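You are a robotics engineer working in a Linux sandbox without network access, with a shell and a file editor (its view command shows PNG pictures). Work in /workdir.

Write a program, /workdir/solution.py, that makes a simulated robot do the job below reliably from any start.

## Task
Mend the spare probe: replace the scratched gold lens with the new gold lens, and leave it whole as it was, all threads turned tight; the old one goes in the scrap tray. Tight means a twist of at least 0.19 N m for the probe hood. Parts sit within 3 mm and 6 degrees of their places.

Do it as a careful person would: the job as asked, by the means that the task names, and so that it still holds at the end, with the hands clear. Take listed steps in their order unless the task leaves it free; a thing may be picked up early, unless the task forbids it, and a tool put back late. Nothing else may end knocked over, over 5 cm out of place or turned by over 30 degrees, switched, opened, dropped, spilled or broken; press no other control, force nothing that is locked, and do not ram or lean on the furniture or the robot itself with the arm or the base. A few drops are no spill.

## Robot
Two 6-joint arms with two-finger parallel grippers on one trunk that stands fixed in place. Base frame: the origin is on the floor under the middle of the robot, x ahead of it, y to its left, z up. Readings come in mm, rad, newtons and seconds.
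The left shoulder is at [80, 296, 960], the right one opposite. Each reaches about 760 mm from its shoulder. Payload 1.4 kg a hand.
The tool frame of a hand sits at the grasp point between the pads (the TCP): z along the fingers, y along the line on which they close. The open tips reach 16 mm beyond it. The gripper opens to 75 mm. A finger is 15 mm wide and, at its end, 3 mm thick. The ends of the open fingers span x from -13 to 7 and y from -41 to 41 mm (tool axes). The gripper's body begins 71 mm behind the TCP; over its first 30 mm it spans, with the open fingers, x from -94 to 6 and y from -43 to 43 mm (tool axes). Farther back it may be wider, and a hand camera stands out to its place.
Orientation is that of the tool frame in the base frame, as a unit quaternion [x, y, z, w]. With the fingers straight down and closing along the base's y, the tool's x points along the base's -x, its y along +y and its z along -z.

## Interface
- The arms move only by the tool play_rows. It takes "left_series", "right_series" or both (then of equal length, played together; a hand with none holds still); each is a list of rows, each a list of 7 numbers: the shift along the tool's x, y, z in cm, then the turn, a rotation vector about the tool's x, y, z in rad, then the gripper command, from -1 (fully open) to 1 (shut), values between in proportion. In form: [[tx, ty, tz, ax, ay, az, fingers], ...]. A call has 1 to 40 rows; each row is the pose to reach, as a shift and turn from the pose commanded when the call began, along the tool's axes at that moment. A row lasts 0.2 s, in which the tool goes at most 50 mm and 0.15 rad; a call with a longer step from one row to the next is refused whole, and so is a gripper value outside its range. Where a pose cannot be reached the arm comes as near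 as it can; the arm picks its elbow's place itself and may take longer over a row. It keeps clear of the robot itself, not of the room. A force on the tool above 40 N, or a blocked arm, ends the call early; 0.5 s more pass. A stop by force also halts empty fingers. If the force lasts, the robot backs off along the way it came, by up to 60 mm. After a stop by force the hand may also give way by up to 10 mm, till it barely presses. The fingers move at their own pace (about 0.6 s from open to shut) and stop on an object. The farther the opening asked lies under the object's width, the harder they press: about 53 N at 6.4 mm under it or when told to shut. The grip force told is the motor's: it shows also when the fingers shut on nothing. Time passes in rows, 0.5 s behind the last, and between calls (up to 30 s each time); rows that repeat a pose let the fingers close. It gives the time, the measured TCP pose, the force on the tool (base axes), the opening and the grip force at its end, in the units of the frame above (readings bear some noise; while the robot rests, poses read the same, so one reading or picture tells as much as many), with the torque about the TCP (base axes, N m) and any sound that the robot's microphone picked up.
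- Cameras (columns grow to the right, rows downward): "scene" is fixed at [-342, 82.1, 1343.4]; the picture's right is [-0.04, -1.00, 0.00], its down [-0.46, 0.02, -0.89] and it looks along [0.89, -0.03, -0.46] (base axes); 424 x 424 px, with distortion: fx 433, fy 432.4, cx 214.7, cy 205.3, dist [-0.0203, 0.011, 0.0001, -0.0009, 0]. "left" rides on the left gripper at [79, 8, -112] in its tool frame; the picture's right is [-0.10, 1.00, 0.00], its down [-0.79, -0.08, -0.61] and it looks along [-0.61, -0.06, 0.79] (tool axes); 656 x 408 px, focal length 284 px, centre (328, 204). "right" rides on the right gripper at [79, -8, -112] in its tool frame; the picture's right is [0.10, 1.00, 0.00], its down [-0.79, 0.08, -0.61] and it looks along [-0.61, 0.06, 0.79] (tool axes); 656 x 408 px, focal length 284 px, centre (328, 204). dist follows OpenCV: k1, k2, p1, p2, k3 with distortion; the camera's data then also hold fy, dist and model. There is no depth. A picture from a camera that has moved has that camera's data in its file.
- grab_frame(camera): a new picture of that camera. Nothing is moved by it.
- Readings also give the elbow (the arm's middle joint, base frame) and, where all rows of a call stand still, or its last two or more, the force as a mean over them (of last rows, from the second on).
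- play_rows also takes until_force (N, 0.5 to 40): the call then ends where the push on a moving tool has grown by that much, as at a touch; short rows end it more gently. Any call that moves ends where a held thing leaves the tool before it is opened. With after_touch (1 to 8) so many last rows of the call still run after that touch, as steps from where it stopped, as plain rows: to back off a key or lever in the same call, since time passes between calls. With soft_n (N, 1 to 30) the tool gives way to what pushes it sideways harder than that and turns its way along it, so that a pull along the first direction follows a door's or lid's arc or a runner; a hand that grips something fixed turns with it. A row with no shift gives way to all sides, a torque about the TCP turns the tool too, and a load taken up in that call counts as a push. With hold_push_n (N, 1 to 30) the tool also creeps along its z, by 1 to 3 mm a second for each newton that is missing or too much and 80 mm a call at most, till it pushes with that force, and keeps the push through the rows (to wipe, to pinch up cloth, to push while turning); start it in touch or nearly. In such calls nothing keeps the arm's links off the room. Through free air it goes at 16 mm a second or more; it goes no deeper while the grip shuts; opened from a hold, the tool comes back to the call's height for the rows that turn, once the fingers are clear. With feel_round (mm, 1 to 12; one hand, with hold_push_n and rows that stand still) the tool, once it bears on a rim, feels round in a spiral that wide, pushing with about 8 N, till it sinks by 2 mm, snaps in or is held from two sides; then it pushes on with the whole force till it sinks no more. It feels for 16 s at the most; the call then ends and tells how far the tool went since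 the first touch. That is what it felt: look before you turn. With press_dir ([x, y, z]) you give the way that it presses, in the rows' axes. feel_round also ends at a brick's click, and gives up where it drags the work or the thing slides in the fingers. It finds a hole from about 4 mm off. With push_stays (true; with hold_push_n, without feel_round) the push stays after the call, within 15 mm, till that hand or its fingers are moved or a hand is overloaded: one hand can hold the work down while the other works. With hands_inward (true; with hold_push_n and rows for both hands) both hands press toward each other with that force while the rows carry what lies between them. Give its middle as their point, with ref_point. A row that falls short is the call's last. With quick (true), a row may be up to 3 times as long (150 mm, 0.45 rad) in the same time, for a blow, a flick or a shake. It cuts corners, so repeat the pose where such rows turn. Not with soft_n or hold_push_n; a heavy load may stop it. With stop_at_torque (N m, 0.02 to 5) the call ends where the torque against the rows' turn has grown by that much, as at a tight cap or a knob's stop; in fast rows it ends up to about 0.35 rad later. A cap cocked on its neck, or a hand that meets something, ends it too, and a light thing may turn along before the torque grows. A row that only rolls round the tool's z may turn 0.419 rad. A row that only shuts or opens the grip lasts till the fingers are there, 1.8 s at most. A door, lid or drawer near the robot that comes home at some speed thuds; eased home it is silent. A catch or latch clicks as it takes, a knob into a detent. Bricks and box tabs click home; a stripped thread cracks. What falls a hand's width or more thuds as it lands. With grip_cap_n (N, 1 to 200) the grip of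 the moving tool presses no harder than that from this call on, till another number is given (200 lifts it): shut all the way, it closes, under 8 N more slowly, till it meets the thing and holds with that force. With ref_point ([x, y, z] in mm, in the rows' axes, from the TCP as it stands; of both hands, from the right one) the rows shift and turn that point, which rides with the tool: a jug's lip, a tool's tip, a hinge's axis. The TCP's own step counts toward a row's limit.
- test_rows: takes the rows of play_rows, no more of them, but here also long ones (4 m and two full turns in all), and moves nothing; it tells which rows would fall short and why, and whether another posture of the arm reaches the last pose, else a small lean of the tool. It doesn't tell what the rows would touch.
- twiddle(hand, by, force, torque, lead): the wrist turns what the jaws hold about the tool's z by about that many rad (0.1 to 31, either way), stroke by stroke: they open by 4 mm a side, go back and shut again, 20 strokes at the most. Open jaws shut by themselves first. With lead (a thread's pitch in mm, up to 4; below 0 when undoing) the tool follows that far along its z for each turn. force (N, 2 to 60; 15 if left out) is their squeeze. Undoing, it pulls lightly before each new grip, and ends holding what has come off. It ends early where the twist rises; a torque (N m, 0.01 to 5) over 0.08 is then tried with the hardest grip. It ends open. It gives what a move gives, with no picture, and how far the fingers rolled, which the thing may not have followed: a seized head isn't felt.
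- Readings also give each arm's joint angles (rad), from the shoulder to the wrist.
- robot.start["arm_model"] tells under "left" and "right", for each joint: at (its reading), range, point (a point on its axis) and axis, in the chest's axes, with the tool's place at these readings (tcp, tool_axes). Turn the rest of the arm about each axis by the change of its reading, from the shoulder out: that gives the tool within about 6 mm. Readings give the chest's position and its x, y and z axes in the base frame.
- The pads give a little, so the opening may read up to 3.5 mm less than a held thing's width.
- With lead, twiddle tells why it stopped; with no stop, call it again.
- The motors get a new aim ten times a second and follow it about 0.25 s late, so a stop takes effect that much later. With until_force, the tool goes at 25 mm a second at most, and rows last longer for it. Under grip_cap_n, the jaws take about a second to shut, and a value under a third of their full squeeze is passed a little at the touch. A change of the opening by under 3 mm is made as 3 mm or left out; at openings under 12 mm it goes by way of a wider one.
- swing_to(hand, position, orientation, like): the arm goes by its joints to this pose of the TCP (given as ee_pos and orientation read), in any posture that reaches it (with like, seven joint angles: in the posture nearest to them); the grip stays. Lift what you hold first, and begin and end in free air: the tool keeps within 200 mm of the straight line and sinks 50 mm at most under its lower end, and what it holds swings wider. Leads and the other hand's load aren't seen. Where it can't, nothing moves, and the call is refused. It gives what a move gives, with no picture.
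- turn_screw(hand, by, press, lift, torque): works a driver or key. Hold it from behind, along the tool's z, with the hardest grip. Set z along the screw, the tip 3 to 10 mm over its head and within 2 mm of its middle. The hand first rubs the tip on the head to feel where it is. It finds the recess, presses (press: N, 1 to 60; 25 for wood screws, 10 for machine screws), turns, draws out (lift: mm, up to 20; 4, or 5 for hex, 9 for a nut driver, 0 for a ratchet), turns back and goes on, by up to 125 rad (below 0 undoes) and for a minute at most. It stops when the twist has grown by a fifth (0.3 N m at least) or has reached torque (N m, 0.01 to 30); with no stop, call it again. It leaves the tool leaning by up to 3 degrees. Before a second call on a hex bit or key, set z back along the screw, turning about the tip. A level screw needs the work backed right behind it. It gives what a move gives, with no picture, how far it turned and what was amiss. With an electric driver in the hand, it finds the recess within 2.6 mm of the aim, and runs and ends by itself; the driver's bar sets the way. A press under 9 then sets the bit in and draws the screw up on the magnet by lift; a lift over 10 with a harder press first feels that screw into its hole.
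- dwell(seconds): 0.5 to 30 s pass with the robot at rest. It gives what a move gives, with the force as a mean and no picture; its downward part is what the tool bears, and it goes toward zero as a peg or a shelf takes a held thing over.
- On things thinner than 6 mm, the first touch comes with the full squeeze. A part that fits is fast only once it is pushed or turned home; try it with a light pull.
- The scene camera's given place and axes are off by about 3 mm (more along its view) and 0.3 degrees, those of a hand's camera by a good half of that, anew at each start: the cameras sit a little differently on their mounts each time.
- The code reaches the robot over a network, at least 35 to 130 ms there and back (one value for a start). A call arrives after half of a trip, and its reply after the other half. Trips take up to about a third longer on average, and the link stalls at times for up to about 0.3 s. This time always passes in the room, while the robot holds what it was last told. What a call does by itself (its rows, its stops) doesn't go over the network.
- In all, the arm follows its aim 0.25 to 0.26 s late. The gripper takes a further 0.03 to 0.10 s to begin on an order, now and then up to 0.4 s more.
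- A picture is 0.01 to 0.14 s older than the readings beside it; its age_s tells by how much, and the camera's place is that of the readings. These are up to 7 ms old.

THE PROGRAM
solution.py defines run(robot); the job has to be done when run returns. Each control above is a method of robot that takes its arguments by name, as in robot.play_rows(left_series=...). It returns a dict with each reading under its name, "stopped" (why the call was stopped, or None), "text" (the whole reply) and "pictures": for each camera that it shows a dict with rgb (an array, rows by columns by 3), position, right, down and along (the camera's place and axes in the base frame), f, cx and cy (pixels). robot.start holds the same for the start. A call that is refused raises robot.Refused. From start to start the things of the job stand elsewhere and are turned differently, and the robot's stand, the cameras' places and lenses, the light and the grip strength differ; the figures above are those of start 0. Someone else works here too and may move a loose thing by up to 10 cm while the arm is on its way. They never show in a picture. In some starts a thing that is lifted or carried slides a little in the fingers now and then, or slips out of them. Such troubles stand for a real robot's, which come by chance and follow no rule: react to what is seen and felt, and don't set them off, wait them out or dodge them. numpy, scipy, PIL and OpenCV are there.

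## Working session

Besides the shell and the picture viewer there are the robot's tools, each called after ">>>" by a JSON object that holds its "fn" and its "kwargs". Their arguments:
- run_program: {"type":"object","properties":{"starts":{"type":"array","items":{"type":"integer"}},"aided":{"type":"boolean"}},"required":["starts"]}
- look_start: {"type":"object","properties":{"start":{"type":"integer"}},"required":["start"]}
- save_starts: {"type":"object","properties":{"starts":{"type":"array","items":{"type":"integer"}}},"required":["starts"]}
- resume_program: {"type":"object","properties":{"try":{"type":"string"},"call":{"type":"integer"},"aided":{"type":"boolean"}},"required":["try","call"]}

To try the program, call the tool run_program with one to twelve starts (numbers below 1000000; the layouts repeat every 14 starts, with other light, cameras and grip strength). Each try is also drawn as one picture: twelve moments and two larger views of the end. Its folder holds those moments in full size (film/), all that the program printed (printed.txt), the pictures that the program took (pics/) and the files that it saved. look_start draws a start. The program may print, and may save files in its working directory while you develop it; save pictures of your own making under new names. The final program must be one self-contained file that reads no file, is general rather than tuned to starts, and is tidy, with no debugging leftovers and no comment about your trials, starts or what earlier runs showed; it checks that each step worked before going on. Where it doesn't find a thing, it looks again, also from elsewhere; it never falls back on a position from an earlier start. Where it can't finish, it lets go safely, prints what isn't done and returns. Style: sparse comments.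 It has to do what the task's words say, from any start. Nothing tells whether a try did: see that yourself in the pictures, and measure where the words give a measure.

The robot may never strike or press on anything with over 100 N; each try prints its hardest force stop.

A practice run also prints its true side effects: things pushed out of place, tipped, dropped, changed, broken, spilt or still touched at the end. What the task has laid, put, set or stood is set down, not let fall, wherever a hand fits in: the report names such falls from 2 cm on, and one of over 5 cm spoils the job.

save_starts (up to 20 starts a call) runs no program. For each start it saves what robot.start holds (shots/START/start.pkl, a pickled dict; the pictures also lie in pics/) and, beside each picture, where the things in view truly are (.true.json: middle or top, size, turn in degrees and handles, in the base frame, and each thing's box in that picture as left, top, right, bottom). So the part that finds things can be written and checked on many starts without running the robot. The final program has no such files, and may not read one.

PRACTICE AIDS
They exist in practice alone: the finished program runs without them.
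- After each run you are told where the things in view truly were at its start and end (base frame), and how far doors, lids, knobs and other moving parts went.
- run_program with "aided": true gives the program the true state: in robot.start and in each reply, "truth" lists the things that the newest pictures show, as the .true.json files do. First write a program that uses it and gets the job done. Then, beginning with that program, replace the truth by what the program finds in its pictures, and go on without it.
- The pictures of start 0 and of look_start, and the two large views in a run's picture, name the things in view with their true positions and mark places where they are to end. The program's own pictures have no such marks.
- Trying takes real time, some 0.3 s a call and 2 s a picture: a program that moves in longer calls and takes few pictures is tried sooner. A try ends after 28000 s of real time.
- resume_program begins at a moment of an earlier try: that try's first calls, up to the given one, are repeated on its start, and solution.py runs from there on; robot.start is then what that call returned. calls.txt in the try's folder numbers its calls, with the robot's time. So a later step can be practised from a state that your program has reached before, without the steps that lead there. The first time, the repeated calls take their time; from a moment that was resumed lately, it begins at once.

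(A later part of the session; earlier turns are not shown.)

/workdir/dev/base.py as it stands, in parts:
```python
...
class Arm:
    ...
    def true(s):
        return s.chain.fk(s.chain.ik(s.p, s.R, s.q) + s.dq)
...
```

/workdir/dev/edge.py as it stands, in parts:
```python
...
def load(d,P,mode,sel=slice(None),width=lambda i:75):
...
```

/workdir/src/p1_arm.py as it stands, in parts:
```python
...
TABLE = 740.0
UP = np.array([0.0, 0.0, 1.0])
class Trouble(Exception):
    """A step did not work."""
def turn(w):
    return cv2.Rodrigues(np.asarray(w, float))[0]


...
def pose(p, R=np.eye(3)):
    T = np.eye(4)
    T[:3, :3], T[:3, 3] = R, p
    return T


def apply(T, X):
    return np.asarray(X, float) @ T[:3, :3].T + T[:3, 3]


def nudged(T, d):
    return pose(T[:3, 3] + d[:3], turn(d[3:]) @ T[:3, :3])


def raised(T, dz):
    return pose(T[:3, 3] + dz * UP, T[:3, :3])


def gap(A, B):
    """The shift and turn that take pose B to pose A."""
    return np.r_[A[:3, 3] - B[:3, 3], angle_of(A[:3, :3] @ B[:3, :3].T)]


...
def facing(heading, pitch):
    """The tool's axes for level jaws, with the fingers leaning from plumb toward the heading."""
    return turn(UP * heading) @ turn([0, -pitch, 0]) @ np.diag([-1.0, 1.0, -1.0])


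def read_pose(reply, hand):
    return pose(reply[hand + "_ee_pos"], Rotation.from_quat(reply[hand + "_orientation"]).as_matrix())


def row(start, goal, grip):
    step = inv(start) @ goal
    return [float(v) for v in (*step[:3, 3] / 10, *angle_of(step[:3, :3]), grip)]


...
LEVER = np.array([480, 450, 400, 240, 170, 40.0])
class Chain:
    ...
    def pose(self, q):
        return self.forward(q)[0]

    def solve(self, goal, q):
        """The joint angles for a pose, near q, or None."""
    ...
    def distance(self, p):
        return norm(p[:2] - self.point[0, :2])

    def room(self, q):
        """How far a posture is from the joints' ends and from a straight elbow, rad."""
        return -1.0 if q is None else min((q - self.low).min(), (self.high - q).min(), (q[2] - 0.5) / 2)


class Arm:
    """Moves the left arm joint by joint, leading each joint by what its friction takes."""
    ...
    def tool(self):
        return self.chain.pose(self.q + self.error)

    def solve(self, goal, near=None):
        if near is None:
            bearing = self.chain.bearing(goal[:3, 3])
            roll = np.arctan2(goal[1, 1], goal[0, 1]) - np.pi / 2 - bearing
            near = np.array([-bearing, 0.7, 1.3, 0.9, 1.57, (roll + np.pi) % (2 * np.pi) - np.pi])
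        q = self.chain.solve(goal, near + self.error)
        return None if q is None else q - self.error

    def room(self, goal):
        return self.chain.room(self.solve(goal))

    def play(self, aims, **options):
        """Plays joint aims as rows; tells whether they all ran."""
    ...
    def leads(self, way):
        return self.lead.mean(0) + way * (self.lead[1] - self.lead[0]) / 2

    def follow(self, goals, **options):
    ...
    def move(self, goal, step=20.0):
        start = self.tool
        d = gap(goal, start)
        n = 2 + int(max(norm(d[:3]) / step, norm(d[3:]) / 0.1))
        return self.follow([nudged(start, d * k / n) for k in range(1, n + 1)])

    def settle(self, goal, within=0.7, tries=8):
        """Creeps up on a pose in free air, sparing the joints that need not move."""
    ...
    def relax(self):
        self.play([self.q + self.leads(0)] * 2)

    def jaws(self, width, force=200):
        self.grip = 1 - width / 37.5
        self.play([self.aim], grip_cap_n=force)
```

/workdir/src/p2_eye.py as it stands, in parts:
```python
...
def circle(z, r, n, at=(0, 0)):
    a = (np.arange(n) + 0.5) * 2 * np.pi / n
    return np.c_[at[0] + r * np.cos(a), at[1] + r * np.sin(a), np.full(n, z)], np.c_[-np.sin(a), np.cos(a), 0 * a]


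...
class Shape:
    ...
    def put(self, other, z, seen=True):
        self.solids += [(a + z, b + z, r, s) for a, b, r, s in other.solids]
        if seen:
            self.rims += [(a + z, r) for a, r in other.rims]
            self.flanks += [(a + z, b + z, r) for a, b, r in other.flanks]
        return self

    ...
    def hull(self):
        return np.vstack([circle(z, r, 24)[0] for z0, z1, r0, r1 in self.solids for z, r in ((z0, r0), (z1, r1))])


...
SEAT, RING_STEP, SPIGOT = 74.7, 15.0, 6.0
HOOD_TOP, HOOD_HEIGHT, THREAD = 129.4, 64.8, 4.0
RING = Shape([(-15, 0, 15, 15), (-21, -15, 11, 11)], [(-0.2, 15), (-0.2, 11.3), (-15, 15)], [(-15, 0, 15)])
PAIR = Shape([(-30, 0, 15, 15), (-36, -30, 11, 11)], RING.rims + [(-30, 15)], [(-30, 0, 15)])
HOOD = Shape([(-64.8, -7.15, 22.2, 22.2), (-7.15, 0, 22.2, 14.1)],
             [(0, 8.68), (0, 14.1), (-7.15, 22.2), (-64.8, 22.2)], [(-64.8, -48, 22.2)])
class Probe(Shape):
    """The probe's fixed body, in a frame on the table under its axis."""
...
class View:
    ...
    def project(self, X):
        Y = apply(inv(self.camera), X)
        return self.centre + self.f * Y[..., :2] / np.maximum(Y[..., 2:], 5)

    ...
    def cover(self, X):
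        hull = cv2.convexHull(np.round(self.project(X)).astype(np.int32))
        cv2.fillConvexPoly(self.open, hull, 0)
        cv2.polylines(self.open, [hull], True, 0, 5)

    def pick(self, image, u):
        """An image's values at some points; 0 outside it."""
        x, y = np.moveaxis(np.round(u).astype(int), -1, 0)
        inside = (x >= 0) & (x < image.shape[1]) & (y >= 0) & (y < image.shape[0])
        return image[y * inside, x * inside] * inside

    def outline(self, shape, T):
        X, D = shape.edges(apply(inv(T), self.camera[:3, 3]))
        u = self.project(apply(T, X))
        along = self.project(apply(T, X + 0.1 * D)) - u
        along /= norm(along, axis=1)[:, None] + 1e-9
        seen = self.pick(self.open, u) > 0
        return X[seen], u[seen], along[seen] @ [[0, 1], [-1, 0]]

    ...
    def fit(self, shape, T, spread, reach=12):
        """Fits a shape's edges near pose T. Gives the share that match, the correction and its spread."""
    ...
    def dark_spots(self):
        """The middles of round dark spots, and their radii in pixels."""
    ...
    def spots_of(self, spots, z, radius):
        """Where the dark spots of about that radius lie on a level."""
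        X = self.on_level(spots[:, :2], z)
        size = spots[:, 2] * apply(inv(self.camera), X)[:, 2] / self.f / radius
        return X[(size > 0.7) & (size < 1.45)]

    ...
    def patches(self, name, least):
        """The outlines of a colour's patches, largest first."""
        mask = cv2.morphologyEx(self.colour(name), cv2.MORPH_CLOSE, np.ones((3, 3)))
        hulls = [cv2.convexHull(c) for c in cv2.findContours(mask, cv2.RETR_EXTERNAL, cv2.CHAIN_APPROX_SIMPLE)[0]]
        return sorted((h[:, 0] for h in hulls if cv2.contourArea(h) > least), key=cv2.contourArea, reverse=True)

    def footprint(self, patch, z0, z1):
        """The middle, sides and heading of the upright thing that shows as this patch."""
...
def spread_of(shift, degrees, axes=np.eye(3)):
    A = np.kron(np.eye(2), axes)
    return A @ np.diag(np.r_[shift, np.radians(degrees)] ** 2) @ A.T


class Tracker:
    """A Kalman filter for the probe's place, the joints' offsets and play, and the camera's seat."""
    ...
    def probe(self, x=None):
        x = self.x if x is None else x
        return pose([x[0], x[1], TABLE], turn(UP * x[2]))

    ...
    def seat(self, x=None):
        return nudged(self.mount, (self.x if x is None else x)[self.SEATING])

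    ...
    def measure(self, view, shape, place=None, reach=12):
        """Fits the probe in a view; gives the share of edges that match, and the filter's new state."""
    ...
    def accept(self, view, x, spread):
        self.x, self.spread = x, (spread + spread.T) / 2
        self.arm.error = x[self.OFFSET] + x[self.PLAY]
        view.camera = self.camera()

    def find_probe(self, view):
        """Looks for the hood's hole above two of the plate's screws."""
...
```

View /workdir/start0/pics/000_left.png

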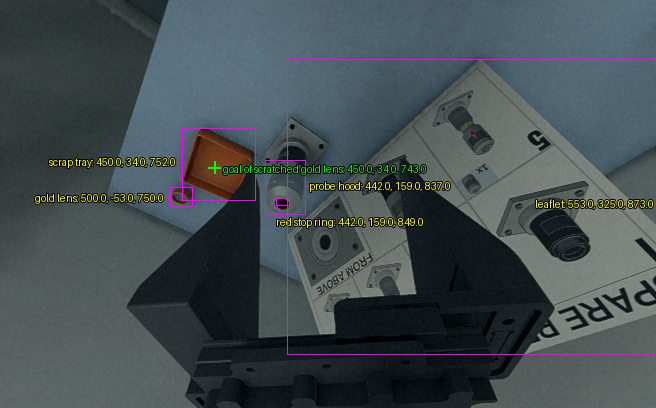

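View /workdir/start0/pics/000_scene.png

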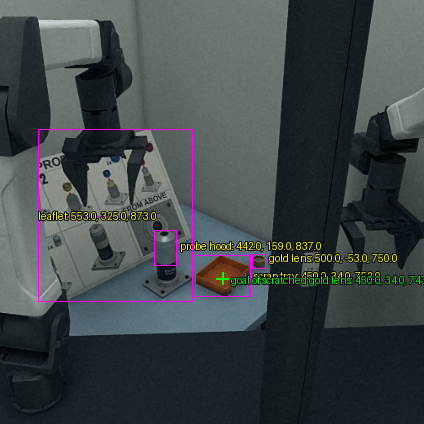

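```bash
cd /workdir && cat > dev/t_reach.py <<'EOF'
import pickle,json,time,sys
exec(open('/workdir/src/p1_arm.py').read()+open('/workdir/src/p2_eye.py').read())
np.set_printoptions(precision=2,suppress=True,linewidth=200)
class Fake:
    def __init__(s,st): s.start=st
    def grab_frame(s,camera): return s.start
st=pickle.load(open(f'/workdir/shots/0/start.pkl','rb')); arm=Arm(Fake(st)); tr=Tracker(arm)
print(arm.chain.low,arm.chain.high); print(arm.chain.point,arm.chain.axis)
PINCH=np.array([-2.,0,8])
def grasp(p,h,pitch):
    R=facing(h,pitch); return pose(np.array(p)-R@PINCH,R)
for r in (370,440,500):
  for z in (839,905):
    for pitch in (0,8,12,16,20):
        p=np.array([60+r*np.cos(-.4),300+r*np.sin(-.4),z])
        print(r,z,pitch,np.array([arm.room(grasp(p,-.4+np.radians(h),np.radians(pitch))) for h in range(-150,151,30)]))
for pitch in (10,20,30,40):
    for z in (758,830,900,960,1000):
        print(pitch,z,np.array([arm.room(grasp([60+r*np.cos(-.4),300+r*np.sin(-.4),z],-.4,np.radians(pitch))) for r in range(240,680,40)]))
for i in range(14):
    T={}
    for c in ('left','right','scene'):
        T.update({t['name']:(t['centre'][:2],t['yaw']) for t in json.load(open(f'/workdir/shots/{i}/pics/000_{c}.true.json'))['things'] if 'centre' in t})
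    print(i,[T.get(n) for n in ('probe hood','gold lens','scrap tray','leaflet')])
EOF
python3 dev/t_reach.py
```

```text
[-2.58 -1.54  0.03 -1.54  0.03 -2.06] [3.02 2.06 3.05 1.54 3.11 2.06]
[[  60.   300.   919.1]
 [  79.6  296.2  960. ]
 [ 110.8  290.1 1222.1]
 [ 355.1  242.6 1263.1]
 [ 394.6  234.9 1189.5]
 [ 356.1  241.6 1153.8]] [[ 0.    0.   -1.  ]
 [ 0.19  0.98  0.  ]
 [ 0.19  0.98  0.  ]
 [ 0.19  0.98  0.  ]
 [ 0.98 -0.19  0.01]
 [-0.01  0.03  1.  ]]
370 839 0 [-0.5   0.07  0.59  0.55  0.51  0.49  0.51  0.55  0.59  0.07 -0.5 ]
370 839 8 [-0.54  0.    0.54  0.6   0.59  0.59  0.59  0.6   0.54  0.   -0.54]
370 839 12 [-0.56 -0.03  0.5   0.62  0.63  0.63  0.63  0.62  0.5  -0.03 -0.56]
370 839 16 [-0.58 -0.07  0.47  0.64  0.67  0.68  0.67  0.64  0.47 -0.07 -0.59]
370 839 20 [-0.61 -0.11  0.43  0.66  0.71  0.72  0.71  0.66  0.43 -0.11 -0.61]
370 905 0 [-0.5   0.07  0.36  0.32  0.29  0.28  0.29  0.32  0.36  0.07 -0.5 ]
370 905 8 [-0.54  0.    0.35  0.41  0.46  0.47  0.46  0.41  0.35  0.   -0.54]
370 905 12 [-0.56 -0.03  0.34  0.46  0.54  0.55  0.54  0.46  0.34 -0.03 -0.56]
370 905 16 [-0.58 -0.07  0.33  0.5   0.59  0.6   0.59  0.5   0.33 -0.07 -0.59]
370 905 20 [-0.61 -0.11  0.32  0.54  0.63  0.64  0.63  0.54  0.32 -0.11 -0.61]
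440 839 0 [-0.51  0.05  0.39  0.31  0.25  0.23  0.25  0.31  0.39  0.05 -0.51]
440 839 8 [-0.54 -0.    0.4   0.38  0.37  0.37  0.37  0.38  0.4  -0.   -0.54]
440 839 12 [-0.56 -0.03  0.39  0.41  0.43  0.43  0.43  0.41  0.4  -0.03 -0.56]
440 839 16 [-0.58 -0.07  0.39  0.44  0.48  0.49  0.48  0.44  0.39 -0.07 -0.58]
440 839 20 [-0.61 -0.1   0.39  0.47  0.52  0.54  0.52  0.47  0.39 -0.1  -0.61]
440 905 0 [-0.51  0.05  0.19  0.12  0.05  0.01  0.05  0.12  0.2   0.05 -0.51]
440 905 8 [-0.54 -0.    0.19  0.25  0.27  0.27  0.27  0.25  0.19 -0.   -0.54]
440 905 12 [-0.56 -0.03  0.18  0.31  0.33  0.34  0.33  0.31  0.19 -0.03 -0.56]
440 905 16 [-0.58 -0.07  0.18  0.35  0.39  0.4   0.39  0.35  0.18 -0.07 -0.58]
440 905 20 [-0.61 -0.1   0.16  0.38  0.44  0.46  0.44  0.38  0.16 -0.1  -0.61]
500 839 0 [-0.51  0.04  0.11 -1.   -1.   -1.   -1.   -1.    0.11  0.04 -0.51]
500 839 8 [-0.54 -0.01  0.11  0.09  0.07  0.06  0.07  0.09  0.12 -0.01 -0.55]
500 839 12 [-0.56 -0.04  0.11  0.15  0.17  0.18  0.17  0.15  0.11 -0.04 -0.56]
500 839 16 [-1.   -0.11  0.11  0.2   0.25  0.27  0.25  0.2   0.11 -0.11 -1.  ]
500 839 20 [-1.   -1.    0.1   0.24  0.32  0.35  0.32  0.24  0.1  -1.   -1.  ]
500 905 0 [-0.51  0.03 -1.   -1.   -1.   -1.   -1.   -1.   -1.    0.03 -0.51]
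500 905 8 [-0.54 -0.25 -1.   -1.   -1.   -1.   -1.   -1.   -1.   -0.25 -0.55]
500 905 12 [-1.   -1.   -1.   -0.07 -0.    0.01 -0.   -0.06 -1.   -1.   -1.  ]
500 905 16 [-1.   -1.   -1.    0.04  0.13  0.15  0.13  0.04 -1.   -1.   -1.  ]
500 905 20 [-1.   -1.   -1.    0.11  0.21  0.25  0.21  0.11 -1.   -1.   -1.  ]
10 758 [ 0.62  0.79  0.79  0.69  0.58  0.46  0.31  0.09 -1.   -1.   -1.  ]
10 830 [ 0.73  0.83  0.74  0.65  0.54  0.41  0.25 -0.04 -1.   -1.   -1.  ]
10 900 [ 0.62  0.62  0.6   0.56  0.45  0.32  0.12 -1.   -1.   -1.   -1.  ]
10 960 [ 0.37  0.38  0.37  0.33  0.25  0.13 -1.   -1.   -1.   -1.   -1.  ]
10 1000 [ 0.22  0.22  0.21  0.16  0.08 -0.12 -1.   -1.   -1.   -1.   -1.  ]
20 758 [ 0.44  0.6   0.77  0.8   0.7   0.6   0.48  0.33  0.12 -1.   -1.  ]
20 830 [ 0.56  0.71  0.84  0.75  0.66  0.55  0.43  0.27  0.02 -1.   -1.  ]
20 900 [ 0.76  0.81  0.76  0.67  0.58  0.47  0.34  0.15 -1.   -1.   -1.  ]
20 960 [ 0.53  0.56  0.57  0.56  0.48  0.36  0.21 -1.   -1.   -1.   -1.  ]
20 1000 [ 0.37  0.41  0.42  0.4   0.36  0.26  0.06 -1.   -1.   -1.   -1.  ]
30 758 [ 0.26  0.42  0.58  0.75  0.81  0.71  0.61  0.49  0.34  0.14 -1.  ]
30 830 [ 0.39  0.53  0.68  0.84  0.77  0.67  0.57  0.45  0.3   0.07 -1.  ]
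30 900 [ 0.6   0.72  0.85  0.78  0.69  0.6   0.49  0.36  0.19 -1.   -1.  ]
30 960 [ 0.68  0.75  0.75  0.68  0.6   0.51  0.39  0.25 -0.   -1.   -1.  ]
30 1000 [ 0.53  0.59  0.62  0.61  0.52  0.42  0.3   0.12 -1.   -1.   -1.  ]
40 758 [0.09 0.24 0.41 0.57 0.75 0.81 0.72 0.61 0.49 0.35 0.15]
40 830 [0.22 0.35 0.49 0.64 0.81 0.78 0.69 0.58 0.46 0.31 0.09]
40 900 [ 0.44  0.54  0.66  0.8   0.8   0.72  0.62  0.52  0.39  0.23 -1.  ]
40 960 [ 0.67  0.75  0.85  0.79  0.71  0.63  0.54  0.43  0.29  0.08 -1.  ]
40 1000 [ 0.68  0.77  0.77  0.71  0.64  0.56  0.46  0.35  0.19 -1.   -1.  ]
0 [([442.0, 159.0], -45.0), ([500.0, -53.0], 78.0), ([450.0, 34.0], -38.0), ([553.0, 325.0], -47.0)]
1 [([513.0, 159.0], -45.0), ([518.0, -39.0], 105.0), ([654.0, 88.0], -45.0), None]
2 [([513.0, 230.0], -45.0), ([598.0, 104.0], -25.0), ([458.0, 127.0], 12.0), ([629.0, 441.0], -45.0)]Traceback (most recent call last):
  File "/workdir/dev/t_reach.py", line 23, in <module>
    T.update({t['name']:(t['centre'][:2],t['yaw']) for t in json.load(open(f'/workdir/shots/{i}/pics/000_{c}.true.json'))['things'] if 'centre' in t})
                                         ~^^^^^^^
KeyError: 'yaw'
```

```bash
cd /workdir && cat > src/p3_job.py <<'EOF'
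# ---------------------------------------------------------------- the job

PINCH = np.array([-2.0, 0.0, 8.0])
CELL, MAP_CORNER, MAP_SIZE = 4.0, np.array([240.0, -260.0]), (140, 180)
LOOKOUTS = [(330, -25, 985, 16), (340, -48, 975, 20), (300, -8, 985, 8), (400, -35, 950, 24), (300, -60, 985, 12), (300, 15, 1010, 12)]
TRAY_SIDES, TRAY_HEIGHT, TRAY_FLOOR = np.array([100.0, 85.0]), 24.0, 3.0
STROKE_PITCH = np.radians(16)
TIGHT = 0.35


def grasp(point, heading, pitch):
    R = facing(heading, pitch)
    return pose(point - R @ PINCH, R)


def upright(p, heading=0.0):
    return pose(p, turn(UP * heading))


def hand_points(width):
    w = width / 2
    edges = [((x0, s * (w + 4), 17), (x1, s * (w + 22), -71)) for x0, x1 in ((6, 7), (-12, -70)) for s in (-1, 1)]
    edges += [((x, -62, z), (x, 62, z)) for x, z in ((7, -66), (-94, -66))]
    edges += [((7, y, -90), (100, y, -100)) for y in (-18, 8, 34)] + [((105, -18, -135), (105, 34, -135))]
    return np.vstack([np.linspace(a, b, 10) for a, b in edges])


class Part:
    """A loose turned part. It is pinched `depth` under its top."""

    def __init__(self, name, shape, radius, height, depth, colour=None):
        self.name, self.shape, self.colour = name, shape, colour
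        self.radius, self.height, self.depth = radius, height, depth
        self.at = None

    def standing(self, xy, floor=TABLE):
        return np.r_[xy[:2], floor + self.height]

    def grasp(self, top, heading, pitch):
        return grasp(top - self.depth * UP, heading, pitch)


class Job:
    def __init__(self, robot):
        self.robot = robot
        self.arm = Arm(robot)
        self.eye = Tracker(self.arm)
        self.hood = Part("hood", HOOD, 22.2, HOOD_HEIGHT, 30)
        self.pair = Part("stop ring and blue lens", PAIR, 15, 36, 16.5, "red")
        self.old = Part("scratched lens", RING, 15, 21, 2.5, "gold")
        self.new = Part("new lens", RING, 15, 21, 2.5, "gold")
        self.parts = [self.hood, self.pair, self.old, self.new]
        self.probe_known, self.rings, self.hooded = False, 3, True
        self.tray = None
        self.held = self.hold = None
        self.table = np.zeros(MAP_SIZE, np.uint8)

    # ---- where things are

    def on_probe(self, height):
        return self.eye.probe()[:3, 3] + height * UP

    def probe_shape(self):
        return Probe().put(HOOD, HOOD_TOP, self.hooded is True) if self.hooded else Probe(self.rings)

    def look(self, probe=True):
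        view = self.eye.look()
        if self.held:
            self.refit_hold(view)
        if probe and self.probe_known:
            score, x, spread = self.eye.measure(view, self.probe_shape())
            view.probe_seen = score > 0.55
            if view.probe_seen:
                self.eye.accept(view, x, spread)
        if self.held:
            self.hold = self.eye.seat() @ view.held
        return view

    def refit_hold(self, view):
        T = self.arm.tool @ self.hold
        score, d, _ = view.fit(self.held.shape, T, spread_of([3, 1.5, 3], [1.5, 5, 0.1], T[:3, :3]))
        view.hold_seen = score > 0.5
        if view.hold_seen:
            T = nudged(T, d)
        view.held = inv(view.camera) @ T
        view.cover(apply(T, self.held.shape.hull()))

    def refit(self, view, part, near, slack=6.0, reach=12):
        """Fits a standing part near a place of its top; tells whether it is there."""
        T = upright(near)
        score, d, _ = view.fit(part.shape, T, spread_of([slack, slack, 2.5], [0.7, 0.7, 0.1]), reach)
        if score > 0.55:
            part.at = near + d[:3]
        return score > 0.55

    def spot(self, view, part):
        """Looks for a part anywhere on the table."""
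        if part.colour:
            found = [view.footprint(patch, TABLE + part.height - 15, TABLE + part.height) for patch in view.patches(part.colour, 25)]
            places = [middle for middle, sides, _ in found if 14 < sides.min() and sides.max() < 45]
        else:
            places = view.spots_of(view.dark_spots(), TABLE + part.height, 8.7)
        return any(self.refit(view, part, part.standing(xy), 10) for xy in places if not self.in_tray(xy))

    def spot_tray(self, view):
        for patch in view.patches("orange", 300)[:2]:
            middle, sides, heading = view.footprint(patch, TABLE, TABLE + TRAY_HEIGHT)
            if sides[0] < sides[1]:
                sides, heading = sides[::-1], heading + np.pi / 2
            if np.abs(sides - TRAY_SIDES).max() < 11:
                self.tray = upright(np.r_[middle, TABLE], heading)
                return True
        return False

    def in_tray(self, p):
        return self.tray is not None and (np.abs(apply(inv(self.tray), np.r_[p[:2], TABLE])[:2]) < TRAY_SIDES / 2).all()

    def map_table(self, views):
        """Marks the cells that have the colour of the table round the probe."""
        cells = np.dstack([MAP_CORNER + CELL * np.moveaxis(np.indices(MAP_SIZE), 0, -1), np.full(MAP_SIZE, TABLE)])
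        for view in views:
            u = view.project(cells)
            seen = view.pick(view.open, u) > 0
            rgb = np.dstack([view.pick(c, u) for c in cv2.split(cv2.GaussianBlur(view.rgb, (0, 0), 1.2))]) + 1.0
            tint = np.log(rgb[..., [0, 2]] / rgb[..., 1:2])
            near = seen & (norm(cells - self.on_probe(0), axis=2) < 130) & (tint[..., 1] > 0.05)
            if near.sum() > 200:
                bright = rgb[..., 1] / np.median(rgb[near, 1])
                self.table |= seen & (norm(tint - np.median(tint[near], 0), axis=2) < 0.11) & (bright > 0.55) & (bright < 1.45)

    def lookouts(self):
        for r, bearing, z, pitch in LOOKOUTS:
            bearing = np.radians(bearing)
            yield pose(np.r_[self.arm.chain.point[0, :2] + r * turn(UP * bearing)[:2, 0], z], facing(bearing, np.radians(pitch)))

    def survey(self):
        views = []
        for k, goal in enumerate(self.lookouts()):
            self.travel(goal)
            view = self.look()
            self.probe_known = self.probe_known or self.eye.find_probe(view)
            if self.probe_known:
                views.append(view)
                if self.tray is None:
                    self.spot_tray(view)
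                if self.new.at is None:
                    self.spot(view, self.new)
            if len(views) >= 3 and self.tray is not None and self.new.at is not None:
                return self.map_table(views)
        raise Trouble("the probe, the tray or the new lens was not found")

    # ---- where the hand may go

    def clearance(self, X, but=None, probe=True):
        """How far some points stay from the things on the table."""
        def beyond(aside, top):
            return np.maximum(aside, X[:, 2] - top).min()

        gaps = [np.inf]
        if self.probe_known and probe:
            r = norm(X[:, :2] - self.eye.x[:2], axis=1)
            gaps += [beyond(r - 24, TABLE + (HOOD_TOP + THREAD if self.hooded else SEAT + self.rings * RING_STEP)), beyond(r - 52, TABLE + 14)]
        for part in self.parts:
            if part.at is not None and part is not but and part is not self.held:
                gaps.append(beyond(norm(X[:, :2] - part.at[:2], axis=1) - part.radius, part.at[2]))
        if self.tray is not None:
            outside = (np.abs(apply(inv(self.tray), X)[:, :2]) - TRAY_SIDES / 2 + 2).max(1)
            gaps.append(beyond(np.abs(outside) - 2, TABLE + TRAY_HEIGHT))
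        return min(gaps)

    def travel(self, goal):
        """Goes to a pose, as high over the things as they need."""
        start, X = self.arm.tool, hand_points(self.arm.width)
        if self.held:
            X = np.vstack([X, apply(self.hold, self.held.shape.hull())])
        need = min(18, 0.8 * self.clearance(apply(start, X)), 0.8 * self.clearance(apply(goal, X)))
        for z in np.arange(min(start[2, 3], goal[2, 3]), 1000, 10):
            a, b = (raised(T, max(0, z - T[2, 3])) for T in (start, goal))
            if all(self.clearance(apply(nudged(a, k * gap(b, a)), X)) >= need for k in np.linspace(0, 1, 25)):
                break
        for T in (a, b, goal) if start[2, 3] < 1000 or goal[2, 3] < 1000 else (goal,):
            if norm(gap(T, self.arm.tool)) > 2 or T is goal:
                self.arm.move(T)

    def best_heading(self, part, top, pitch, swings=(0, 15, -15, 30, -30, 45, -45, 60, -60, 80, -80)):
        """The best way to face a part that stands there, and how good it is (below 0: no good)."""
        best = (-np.inf, None)
        X = hand_points(2 * part.radius + 18)
        at_probe = norm(top[:2] - self.eye.x[:2]) < 15
        for swing in swings:
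            heading = self.arm.chain.bearing(top) + np.radians(swing)
            T = part.grasp(top, heading, pitch)
            room = min(self.arm.room(T), self.arm.room(raised(T, part.depth + 40)) + 0.04)
            merit = min(self.clearance(apply(T, X), part, not at_probe) - 5, 100 * (room - 0.09), 12 - abs(swing) / 15)
            best = max(best, (merit, heading), key=lambda way: way[0])
        return best

    def best_pitch(self, part, tops):
        """The least lean of the fingers at which the hand gets to all these places."""
        pitches = np.radians(np.arange(16, 45, 4))
        merits = [min(self.best_heading(part, top, pitch)[0] for top in tops) for pitch in pitches]
        if max(merits) < -2:
            raise Trouble(f"the hand cannot get at the {part.name}")
        return pitches[np.argmax(np.subtract(merits, 12 * pitches))]

    def free_spot(self, part):
        """A place on the table that is out of the way of all that is still to do."""
        edge = cv2.distanceTransform(cv2.morphologyEx(self.table, cv2.MORPH_CLOSE, np.ones((3, 3))), cv2.DIST_L2, 5) * CELL
        cells = np.argwhere(edge[::3, ::3] > part.radius + 14) * 3
        ranked = []
        for cell in cells:
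            xy = MAP_CORNER + CELL * cell
            apart = self.clearance(np.r_[xy, TABLE][None] - 200 * UP, part)
            if apart > part.radius + 20:
                ranked.append((min(apart, 85) + 0.7 * min(edge[tuple(cell)], 60) - 0.15 * norm(xy - self.eye.x[:2])
                               - 0.4 * max(0, self.arm.chain.distance(xy) - 490), *xy))
        was, best = part.at, (-np.inf, None)
        for rank, *xy in sorted(ranked, reverse=True)[:40:2]:
            part.at = part.standing(xy)
            jobs = [(part, part.at), (self.old, self.old.standing(self.tray[:2, 3], TABLE + TRAY_FLOOR))]
            jobs += [(other, other.at) for other in (self.new, self.hood) if other.at is not None and other is not part]
            merit = min(max(self.best_heading(p, top, pitch, (0, 30, -30, 60, -60))[0] for pitch in (0.3, 0.5, 0.7)) for p, top in jobs)
            best = max(best, (min(merit, 5), part.at), key=lambda spot: spot[0])
            if merit >= 5:
                break
        part.at = was
        if best[1] is None:
            raise Trouble(f"there is no room on the table for the {part.name}")
        return best[1]

    # ---- taking and putting

    def take(self, part, pitch, rings=None):
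        """Grips a part from above and lifts it. With rings, it is on the probe, where so many stay."""
        arm = self.arm
        arm.jaws(2 * part.radius + 26)
        heading = self.best_heading(part, part.at, pitch)[1]
        hover = part.depth + 22
        self.travel(raised(part.grasp(part.at, heading, pitch), hover + 10))
        for height, within in ((hover, 1.5), (3, 1.0), (0, 0.6)):
            view = self.look(rings is not None)
            if rings is not None:
                part.at = self.on_probe(part.at[2] - TABLE)
            elif not self.refit(view, part, part.at):
                raise Trouble(f"the {part.name} is not there")
            goal = raised(part.grasp(part.at, heading, pitch), height)
            if height:
                arm.move(goal, 8)
            arm.settle(goal, within)
        hold = inv(arm.tool) @ upright(part.at, heading)
        arm.relax()
        arm.jaws(0, 25)
        if abs(arm.width + 1.2 - 2 * part.radius) > 3.5:
            raise Trouble(f"the fingers missed the {part.name}")
        hold[1, 3] = 0
        self.held, self.hold, part.at = part, hold, None
        if rings is not None:
            self.rings, self.hooded = rings, False
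        arm.move(raised(arm.tool, 9), 2)
        arm.move(raised(arm.tool, 56 if part is self.hood and rings else 10), 8)
        self.look(rings is not None)

    def carrying(self, top, heading):
        return upright(top, heading) @ inv(self.hold)

    def held_top(self):
        return (self.arm.tool @ self.hold)[:3, 3]

    def pitch_now(self):
        return np.arccos(-self.hold[2, 2])

    def lower(self, top, heading, beyond):
        """Lowers the held part till it is borne; gives how far above that place it stopped."""
        arm = self.arm
        height = self.held_top()[2] - top[2]
        while height > -beyond:
            height -= 1.5
            goal = arm.solve(self.carrying(top + height * UP, heading), arm.q)
            way = np.clip((arm.solve(self.carrying(top + (height - 1) * UP, heading), goal) - goal) * LEVER * 3, -1, 1)
            arm.play([goal + arm.leads(way)] * 2)
            log("lower", round(height, 1), self.held_top() - top)
            if self.held_top()[2] - top[2] - height > 4.5:
                break
        return self.held_top()[2] - top[2]

    def release(self):
        arm, part = self.arm, self.held
        arm.relax()
        top = self.held_top()
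        arm.jaws(2 * part.radius + 16)
        self.held = None
        arm.move(raised(arm.tool, part.depth + 22), 8)
        return top

    def set_down(self, top):
        part = self.held
        heading = self.best_heading(part, top, self.pitch_now())[1]
        self.travel(self.carrying(top + 35 * UP, heading))
        self.look(False)
        self.arm.move(self.carrying(top + 7 * UP, heading), 8)
        self.lower(top, heading, 12)
        part.at = self.release()
        if not self.refit(self.look(False), part, part.at):
            raise Trouble(f"the {part.name} does not stand where it was put")

    def line_up(self, height, rise, heading, within):
        for _ in range(4):
            self.look()
            goal = self.carrying(self.on_probe(height + rise), heading)
            log("line_up", gap(self.arm.tool, goal)[:3], np.degrees(gap(self.arm.tool, goal)[3:]))
            if norm(gap(self.arm.tool, goal)[:2]) < within and abs(gap(self.arm.tool, goal)[2]) < 1.5:
                return
            self.arm.settle(goal, 0.6 * within)

    def insert(self, rings):
        height = SEAT + rings * RING_STEP
        heading = self.best_heading(self.held, self.on_probe(height), self.pitch_now())[1]
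        self.travel(self.carrying(self.on_probe(height + 25), heading))
        self.look()
        self.arm.move(self.carrying(self.on_probe(height + 11), heading), 4)
        self.line_up(height, 8.5, heading, 0.6)
        log("inserted", self.lower(self.on_probe(height), heading, 6))
        self.look()
        self.release()
        self.rings = rings
        self.look()

    # ---- the hood's thread

    def stroke_ends(self):
        axis = self.on_probe(HOOD_TOP)
        bearing = self.arm.chain.bearing(axis)
        for swing in np.radians(np.arange(90, 20, -10)):
            if all(self.arm.room(self.hood.grasp(axis, bearing + s, STROKE_PITCH)) > 0.08 for s in (-swing, swing)):
                return bearing - swing, bearing + swing
        raise Trouble("the hood is out of reach")

    def revolve(self, start, end, z0, z1, **options):
        n = 2 + int(abs(end - start) / 0.1)
        way = zip(np.linspace(start, end, n)[1:], np.linspace(z0, z1, n)[1:])
        return self.arm.follow([self.hood.grasp(self.on_probe(z), heading, STROKE_PITCH) for heading, z in way], **options)

    def at_hood(self, heading, height=HOOD_TOP):
        return self.hood.grasp(self.on_probe(height), heading, STROKE_PITCH)

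    def reach_hood(self):
        """Sights the probe from three sides, and comes down round the hood."""
        arm = self.arm
        first, last = self.stroke_ends()
        arm.jaws(70)
        for heading in (0.15 * first + 0.85 * last, 0.85 * first + 0.15 * last, (first + last) / 2):
            self.travel(self.at_hood(heading, HOOD_TOP + 55))
            self.look()
        arm.settle(self.at_hood(heading, HOOD_TOP + 50), 1.5)
        arm.move(self.at_hood(heading), 8)
        self.look()
        return heading

    def unscrew(self):
        arm = self.arm
        first, last = self.stroke_ends()
        heading, rise = self.reach_hood(), 0.0
        for k in range(24):
            self.revolve(heading, first, HOOD_TOP + rise, HOOD_TOP + rise)
            if k == 0:
                self.look()
                self.hooded = "loose"
            arm.settle(self.at_hood(first, HOOD_TOP + rise), 1.0)
            arm.jaws(0, 40 if k == 0 else 25)
            if abs(arm.width + 1.2 - 44.4) > 3.5:
                raise Trouble("the fingers missed the hood")
            gain = (last - first) / (2 * np.pi)
            self.revolve(first, last, HOOD_TOP + rise, HOOD_TOP + rise + gain)
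            heading, rise = last, min(rise + gain, THREAD)
            before = arm.tool
            arm.move(raised(before, 6), 3)
            free = arm.tool[2, 3] - before[2, 3] > 3.5
            log("stroke", k, arm.tool[2, 3] - before[2, 3])
            arm.move(before, 3)
            arm.relax()
            arm.jaws(62)
            if k == 0:
                self.look()
            if free:
                self.revolve(last, (first + last) / 2, HOOD_TOP + rise, HOOD_TOP + rise)
                arm.move(raised(arm.tool, 55), 8)
                return
        raise Trouble("the hood does not come off")

    def screw_on(self):
        arm = self.arm
        first, last = self.stroke_ends()
        heading, height = (first + last) / 2, HOOD_TOP + THREAD
        self.travel(self.carrying(self.on_probe(height + 66), heading))
        self.line_up(height, 58, heading, 1.2)
        arm.move(self.carrying(self.on_probe(height + 20), heading), 6)
        self.line_up(height, 16, heading, 0.8)
        log("hood on", self.lower(self.on_probe(height), heading, 6))
        arm.relax()
        arm.jaws(62)
        self.held, self.hooded = None, "loose"
        rise = THREAD
        for k in range(12):
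            self.revolve(heading, last, HOOD_TOP + rise, HOOD_TOP + rise)
            arm.settle(self.at_hood(last, HOOD_TOP + rise), 1.0)
            arm.jaws(0, 25)
            gain = (last - first) / (2 * np.pi)
            done = not self.revolve(last, first, HOOD_TOP + rise - 1, HOOD_TOP + rise - gain - 1, stop_at_torque=TIGHT)
            log("stroke", k, done, arm.twist)
            heading, rise = first, max(rise - gain, 0)
            arm.relax()
            arm.jaws(62)
            if done:
                break
        arm.move(raised(arm.tool, 60), 8)
        self.hooded = True
        self.look()

    # ---- the steps

    def move_right_arm_aside(self):
        start = read_pose(self.robot.start, "right")
        if start[1, 3] > -220:
            goal = pose([start[0, 3], -260, start[2, 3]], start[:3, :3])
            self.robot.play_rows(right_series=[row(start, nudged(start, gap(goal, start) * k / 12), -1) for k in range(1, 13)])

    def park(self, part, height, rings):
        spot = self.free_spot(part)
        part.at = self.on_probe(height)
        self.take(part, self.best_pitch(part, [part.at, spot]), rings)
        self.set_down(spot)

    def work(self):
        self.move_right_arm_aside()
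        self.arm.jaws(20)
        self.survey()
        self.unscrew()
        self.park(self.hood, HOOD_TOP + THREAD, 3)
        self.park(self.pair, SEAT + 3 * RING_STEP, 1)
        self.old.at = self.on_probe(SEAT + RING_STEP)
        scrap = self.old.standing(self.tray[:2, 3], TABLE + TRAY_FLOOR)
        self.take(self.old, self.best_pitch(self.old, [self.old.at, scrap]), 0)
        self.set_down(scrap)
        for part, rings in ((self.new, 1), (self.pair, 3)):
            self.take(part, self.best_pitch(part, [part.at, self.on_probe(SEAT + rings * RING_STEP)]))
            self.insert(rings)
        self.take(self.hood, STROKE_PITCH)
        self.screw_on()


def run(robot):
    job = Job(robot)
    try:
        job.work()
    except Trouble as trouble:
        print("Not done:", trouble)
EOF
cat > dev/dbg.py <<'EOF'


# ======================= DEBUG HOOKS
import sys as _sys, time as _time, traceback as _tb, pickle as _pk
np.set_printoptions(precision=1, suppress=True, linewidth=200)
_S = {"t": 0, "n": 0, "truth": [], "fits": [], "pic": 0}
def log(*a):
    print(f"[{_S['n']:4d} {_S['t']:6.1f}]", *[round(float(x), 2) if isinstance(x, (float, np.floating)) else x for x in a])
class _Robot:
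    def __init__(s, r): s._r = r; s.start = r.start; s.Refused = r.Refused
    def __getattr__(s, n):
        f = getattr(s._r, n)
        def g(**k):
            _S["n"] += 1
            rep = f(**k)
            _S["t"] = rep.get("t", _S["t"]) or _S["t"]
            if n == "grab_frame": _S["truth"] = rep.get("truth") or []; _S["pic"] += 1
            else: _S["rep"] = rep
            if rep.get("stopped") or "out of reach" in rep.get("text", ""): log("STOP", n, rep.get("stopped"), "|", rep["text"][:300].replace("\n", " "))
            return rep
        return g
def truth(name):
    T = _S["truth"]
    T = T.get("things", []) if isinstance(T, dict) else T
    for t in T:
        if t["name"] == name and "centre" in t: return t
def _wrap(cls, name, after=None):
    f = getattr(cls, name)
    def g(self, *a, **k):
        if after is None: log(">>", name, *[getattr(x, "name", x) for x in a])
        r = f(self, *a, **k)
        if after: after(self, r, *a, **k)
        return r
    setattr(cls, name, g)
def _after_fit(view, r, shape, T, *a, **k):
    view.__dict__.setdefault("fits", []).append((shape, inv(view.camera) @ nudged(T, r[1]), r[0]))
_wrap(View, "fit", _after_fit)
_VIEWS = []
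def _after_look(job, view, *a, **k):
    _VIEWS.append((_S["n"], view))
    s = [f"{f[2]:.2f}" for f in view.__dict__.get("fits", [])]
    extra = []
    if job.held:
        H = job.arm.tool @ job.hold
        extra += ["held", H[:3, 3] - job.on_probe(0), "lean", H[:2, 2] * 57.3, "hold", job.hold[:3, 3]]
    for n in ("probe hood", "red stop ring", "blue lens", "scratched gold lens", "gold lens"):
        t = truth(n)
        if t: extra += [f"\n        T {n}: {t['centre']} z{t.get('foot_top_z')} tilt {t.get('tilt')} yaw {t.get('yaw')}"] if _S.get(n) != t["centre"] + [t.get("tilt")] else []; _S[n] = t["centre"] + [t.get("tilt")]
    log("look", _S["pic"], s, "probe", job.eye.x[:2], "off", job.arm.error * 1000, *extra)
_wrap(Job, "look", _after_look)
_wrap(Job, "refit", lambda j, r, v, p, near, *a, **k: log("refit", p.name, r, round(v.fits[-1][2], 2), near, p.at))
_wrap(Job, "spot_tray", lambda j, r, v: log("tray", r, None if j.tray is None else j.tray[:2, 3]))
_wrap(Job, "free_spot", lambda j, r, p: log("spot", p.name, r))
_wrap(Job, "best_pitch", lambda j, r, p, t: log("pitch", p.name, np.degrees(r)))
for _n in ("survey", "unscrew", "take", "set_down", "insert", "screw_on", "release"): _wrap(Job, _n)
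def _save(job):
    for n, v in _VIEWS:
        im = cv2.resize(np.clip(v.rgb[..., ::-1] * 1.5, 0, 255).astype(np.uint8), None, fx=2, fy=2, interpolation=cv2.INTER_CUBIC)
        op, v.open = v.open, np.ones_like(v.open)
        for shape, C, sc in v.__dict__.get("fits", []):
            for x, y in v.outline(shape, v.camera @ C)[1]:
                cv2.circle(im, (int(round(2 * x + .5)), int(round(2 * y + .5))), 1, (0, 255, 0) if sc > .55 else (0, 0, 255), -1)
        cv2.drawContours(im, cv2.findContours(cv2.resize(op, None, fx=2, fy=2, interpolation=0), cv2.RETR_LIST, cv2.CHAIN_APPROX_NONE)[0], -1, (255, 128, 0), 1)
        cv2.imwrite(f"v{n:04d}.jpg", im)
    m = cv2.cvtColor(cv2.resize(job.table * 120, None, fx=4, fy=4, interpolation=0), cv2.COLOR_GRAY2BGR)
    P = lambda p: tuple(int(c) for c in (np.array(p[:2]) - MAP_CORNER)[::-1])
    cv2.circle(m, P(job.eye.x), 27, (255, 255, 255), 2)
    for p in job.parts:
        if p.at is not None: cv2.circle(m, P(p.at), int(p.radius), (0, 255, 255), 2)
    if job.tray is not None: cv2.polylines(m, [np.array([P(x) for x in apply(job.tray, [[50, 42, 0], [-50, 42, 0], [-50, -42, 0], [50, -42, 0]])])], True, (0, 128, 255), 2)
    cv2.imwrite("map.png", m[::-1, ::-1])
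_run = run
_init = Job.__init__
def _i(self, r): _S["job"] = self; _init(self, r)
Job.__init__ = _i
def run(robot):
    try: _run(_Robot(robot))
    except Exception: _tb.print_exc(file=_sys.stdout)
    log("end cpu", _time.process_time())
    _save(_S["job"])
EOF
cat > dev/build.sh <<'EOF'
#!/bin/bash
cd /workdir
{ cat src/p1_arm.py; echo; cat src/p2_eye.py; echo; cat src/p3_job.py; for f in "$@"; do cat dev/$f.py; done; } > solution.py
python3 -c "import ast;ast.parse(open('solution.py').read())"
EOF
chmod +x dev/build.sh; tail -c 50 src/p1_arm.py | od -c | tail -3; dev/build.sh dbg
```

```text
0000040   i   p   _   c   a   p   _   n   =   f   o   r   c   e   )  \n
0000060  \n  \n
0000062
```

>>> {"fn": "run_program", "kwargs": {"starts": [0], "aided": true}}

```text
start 0: the program ran to its end; ended at 658 s after 383 calls; force stops 0; side effects: none; picture: runs/011_start0/film.png
truly, at the start (base frame, mm): gold lens middle [500.0, -53.0, 750.0], turned 78.0 degrees; red stop ring middle [442.0, 159.0, 849.0], turned -45.0 degrees; probe hood middle [442.0, 159.0, 837.0], turned -45.0 degrees; scrap tray top [450.0, 34.0, 743.0], turned -38.0 degrees; leaflet middle [553.0, 325.0, 873.0], turned -47.0 degrees; scrap tray middle [450.0, 34.0, 752.0], turned -38.0 degrees
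truly, at the end (base frame, mm): red stop ring middle [442.0, 159.0, 849.0], turned -46.0 degrees; probe hood middle [442.0, 159.0, 841.0], turned 128.0 degrees; scratched gold lens middle [445.0, 41.0, 754.0], turned 18.0 degrees; scrap tray top [450.0, 34.0, 743.0], turned -38.0 degrees; scrap tray middle [450.0, 34.0, 752.0], turned -38.0 degrees; leaflet middle [553.0, 325.0, 873.0], turned -47.0 degrees; optical flat case middle [202.0, 385.0, 749.0], turned -47.0 degrees
1 ['0.96', '0.85'] probe [452.6 163.8] off [-13.    3.7 -11.4 -23.2  -4.9 -46.7] held [  0.5   0.3 192. ] lean [-0.2 -0.7] hold [-10.4  -0.4 -20.7] 
        T probe hood: [442.0, 160.0, 899.0] z[867.0, 932.0] tilt 1 yaw -47.0
[ 335  582.3] line_up [0.6 0.6 0.6] [ 0.7 -0.2  0.2]
[ 337  585.1] look 52 ['0.97', '0.88'] probe [452.6 163.8] off [-13.1   3.5 -11.8 -23.3  -4.2 -48. ] held [ -0.7   0.9 153.2] lean [ 0.1 -0.2] hold [-10.3  -0.4 -20.8] 
        T probe hood: [441.0, 160.0, 861.0] z[828.0, 893.0] tilt 0 yaw -47.0
[ 337  585.1] line_up [-0.7  1.   3.8] [0.2 0.1 0.2]
[ 343  592.5] look 53 ['0.97', '0.84'] probe [452.7 163.8] off [-14.4   4.5 -11.  -22.3  -5.3 -48.3] held [ -0.6   0.3 148.2] lean [ 0.2 -0.7] hold [-10.3  -0.4 -20.8] 
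        T probe hood: [441.0, 160.0, 855.0] z[823.0, 888.0] tilt 1 yaw -47.0
[ 343  592.5] line_up [-0.7  0.6 -1.2] [ 0.7  0.2 -0.2]
[ 350  601.3] look 54 ['0.97', '0.86'] probe [452.7 163.8] off [-15.3   4.2 -11.2 -22.7  -4.9 -49.2] held [ -0.1   0.2 149.7] lean [-0.1 -0.4] hold [-10.2  -0.4 -20.8] 
        T probe hood: [442.0, 159.0, 857.0] z[825.0, 890.0] tilt 0 yaw -47.0
[ 350  601.3] line_up [-0.1  0.3  0.3] [ 0.4 -0.1  0. ]
[ 351  602.5] lower 14.8 [-2.5  0.6 12.8]
[ 352  603.5] lower 13.3 [-1.5  1.  12.2]
[ 353  604.6] lower 11.8 [-1.5  0.9 11.6]
[ 354  605.7] lower 10.3 [-1.7  0.5  9.5]
[ 355  606.7] lower 8.8 [-1.5  0.7  7.6]
[ 356  607.8] lower 7.3 [-2.3  0.8  6. ]
[ 357  608.8] lower 5.8 [-1.9  1.2  4.9]
[ 358  609.8] lower 4.3 [-1.4  1.   4.2]
[ 359  610.9] lower 2.8 [-1.1  0.7  2.5]
[ 360  611.9] lower 1.3 [-1.3  0.5  1.7]
[ 361  612.9] lower -0.2 [-0.1  0.6 -0.1]
[ 362  614.0] lower -1.7 [-0.3  0.  -0.2]
[ 363  615.0] lower -3.2 [-0.3  0.4 -0.2]
[ 364  616.0] lower -4.7 [-0.3  0.  -0.2]
[ 364  616.0] hood on -0.22
[ 372  636.7] stroke 0 False 0.04
[ 379  652.4] STOP play_rows stopped in row 5 (left hand): the torque grew by the amount asked; the commanded pose is now the measured one | t: 652.4 left_ee_pos: [441.9, 158.4, 849.3] left_orientation: [-0.539, 0.83, 0.081, 0.115] left_ft_force: [0.3, 0.5, -2.2] left_ft_torque: [0.19, 0.51, -0.08] left_gripper_width: 43.5 left_grasp_force: 26.5 left_joint angles: [0.365, 0.604, 0.0, 1.538, 0.995, 1.852, 1.515] left_elbow: [219.1, 238.9,
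[ 379  652.4] stroke 1 True -0.08
[ 383  657.5] look 55 ['0.72'] probe [453.4 163.5] off [ -6.1  12.8  -7.2 -33.8   6.4 -45.5] 
        T probe hood: [442.0, 159.0, 841.0] z[808.0, 873.0] tilt 0 yaw 128.0
[ 383  657.5] end cpu 9.54
```

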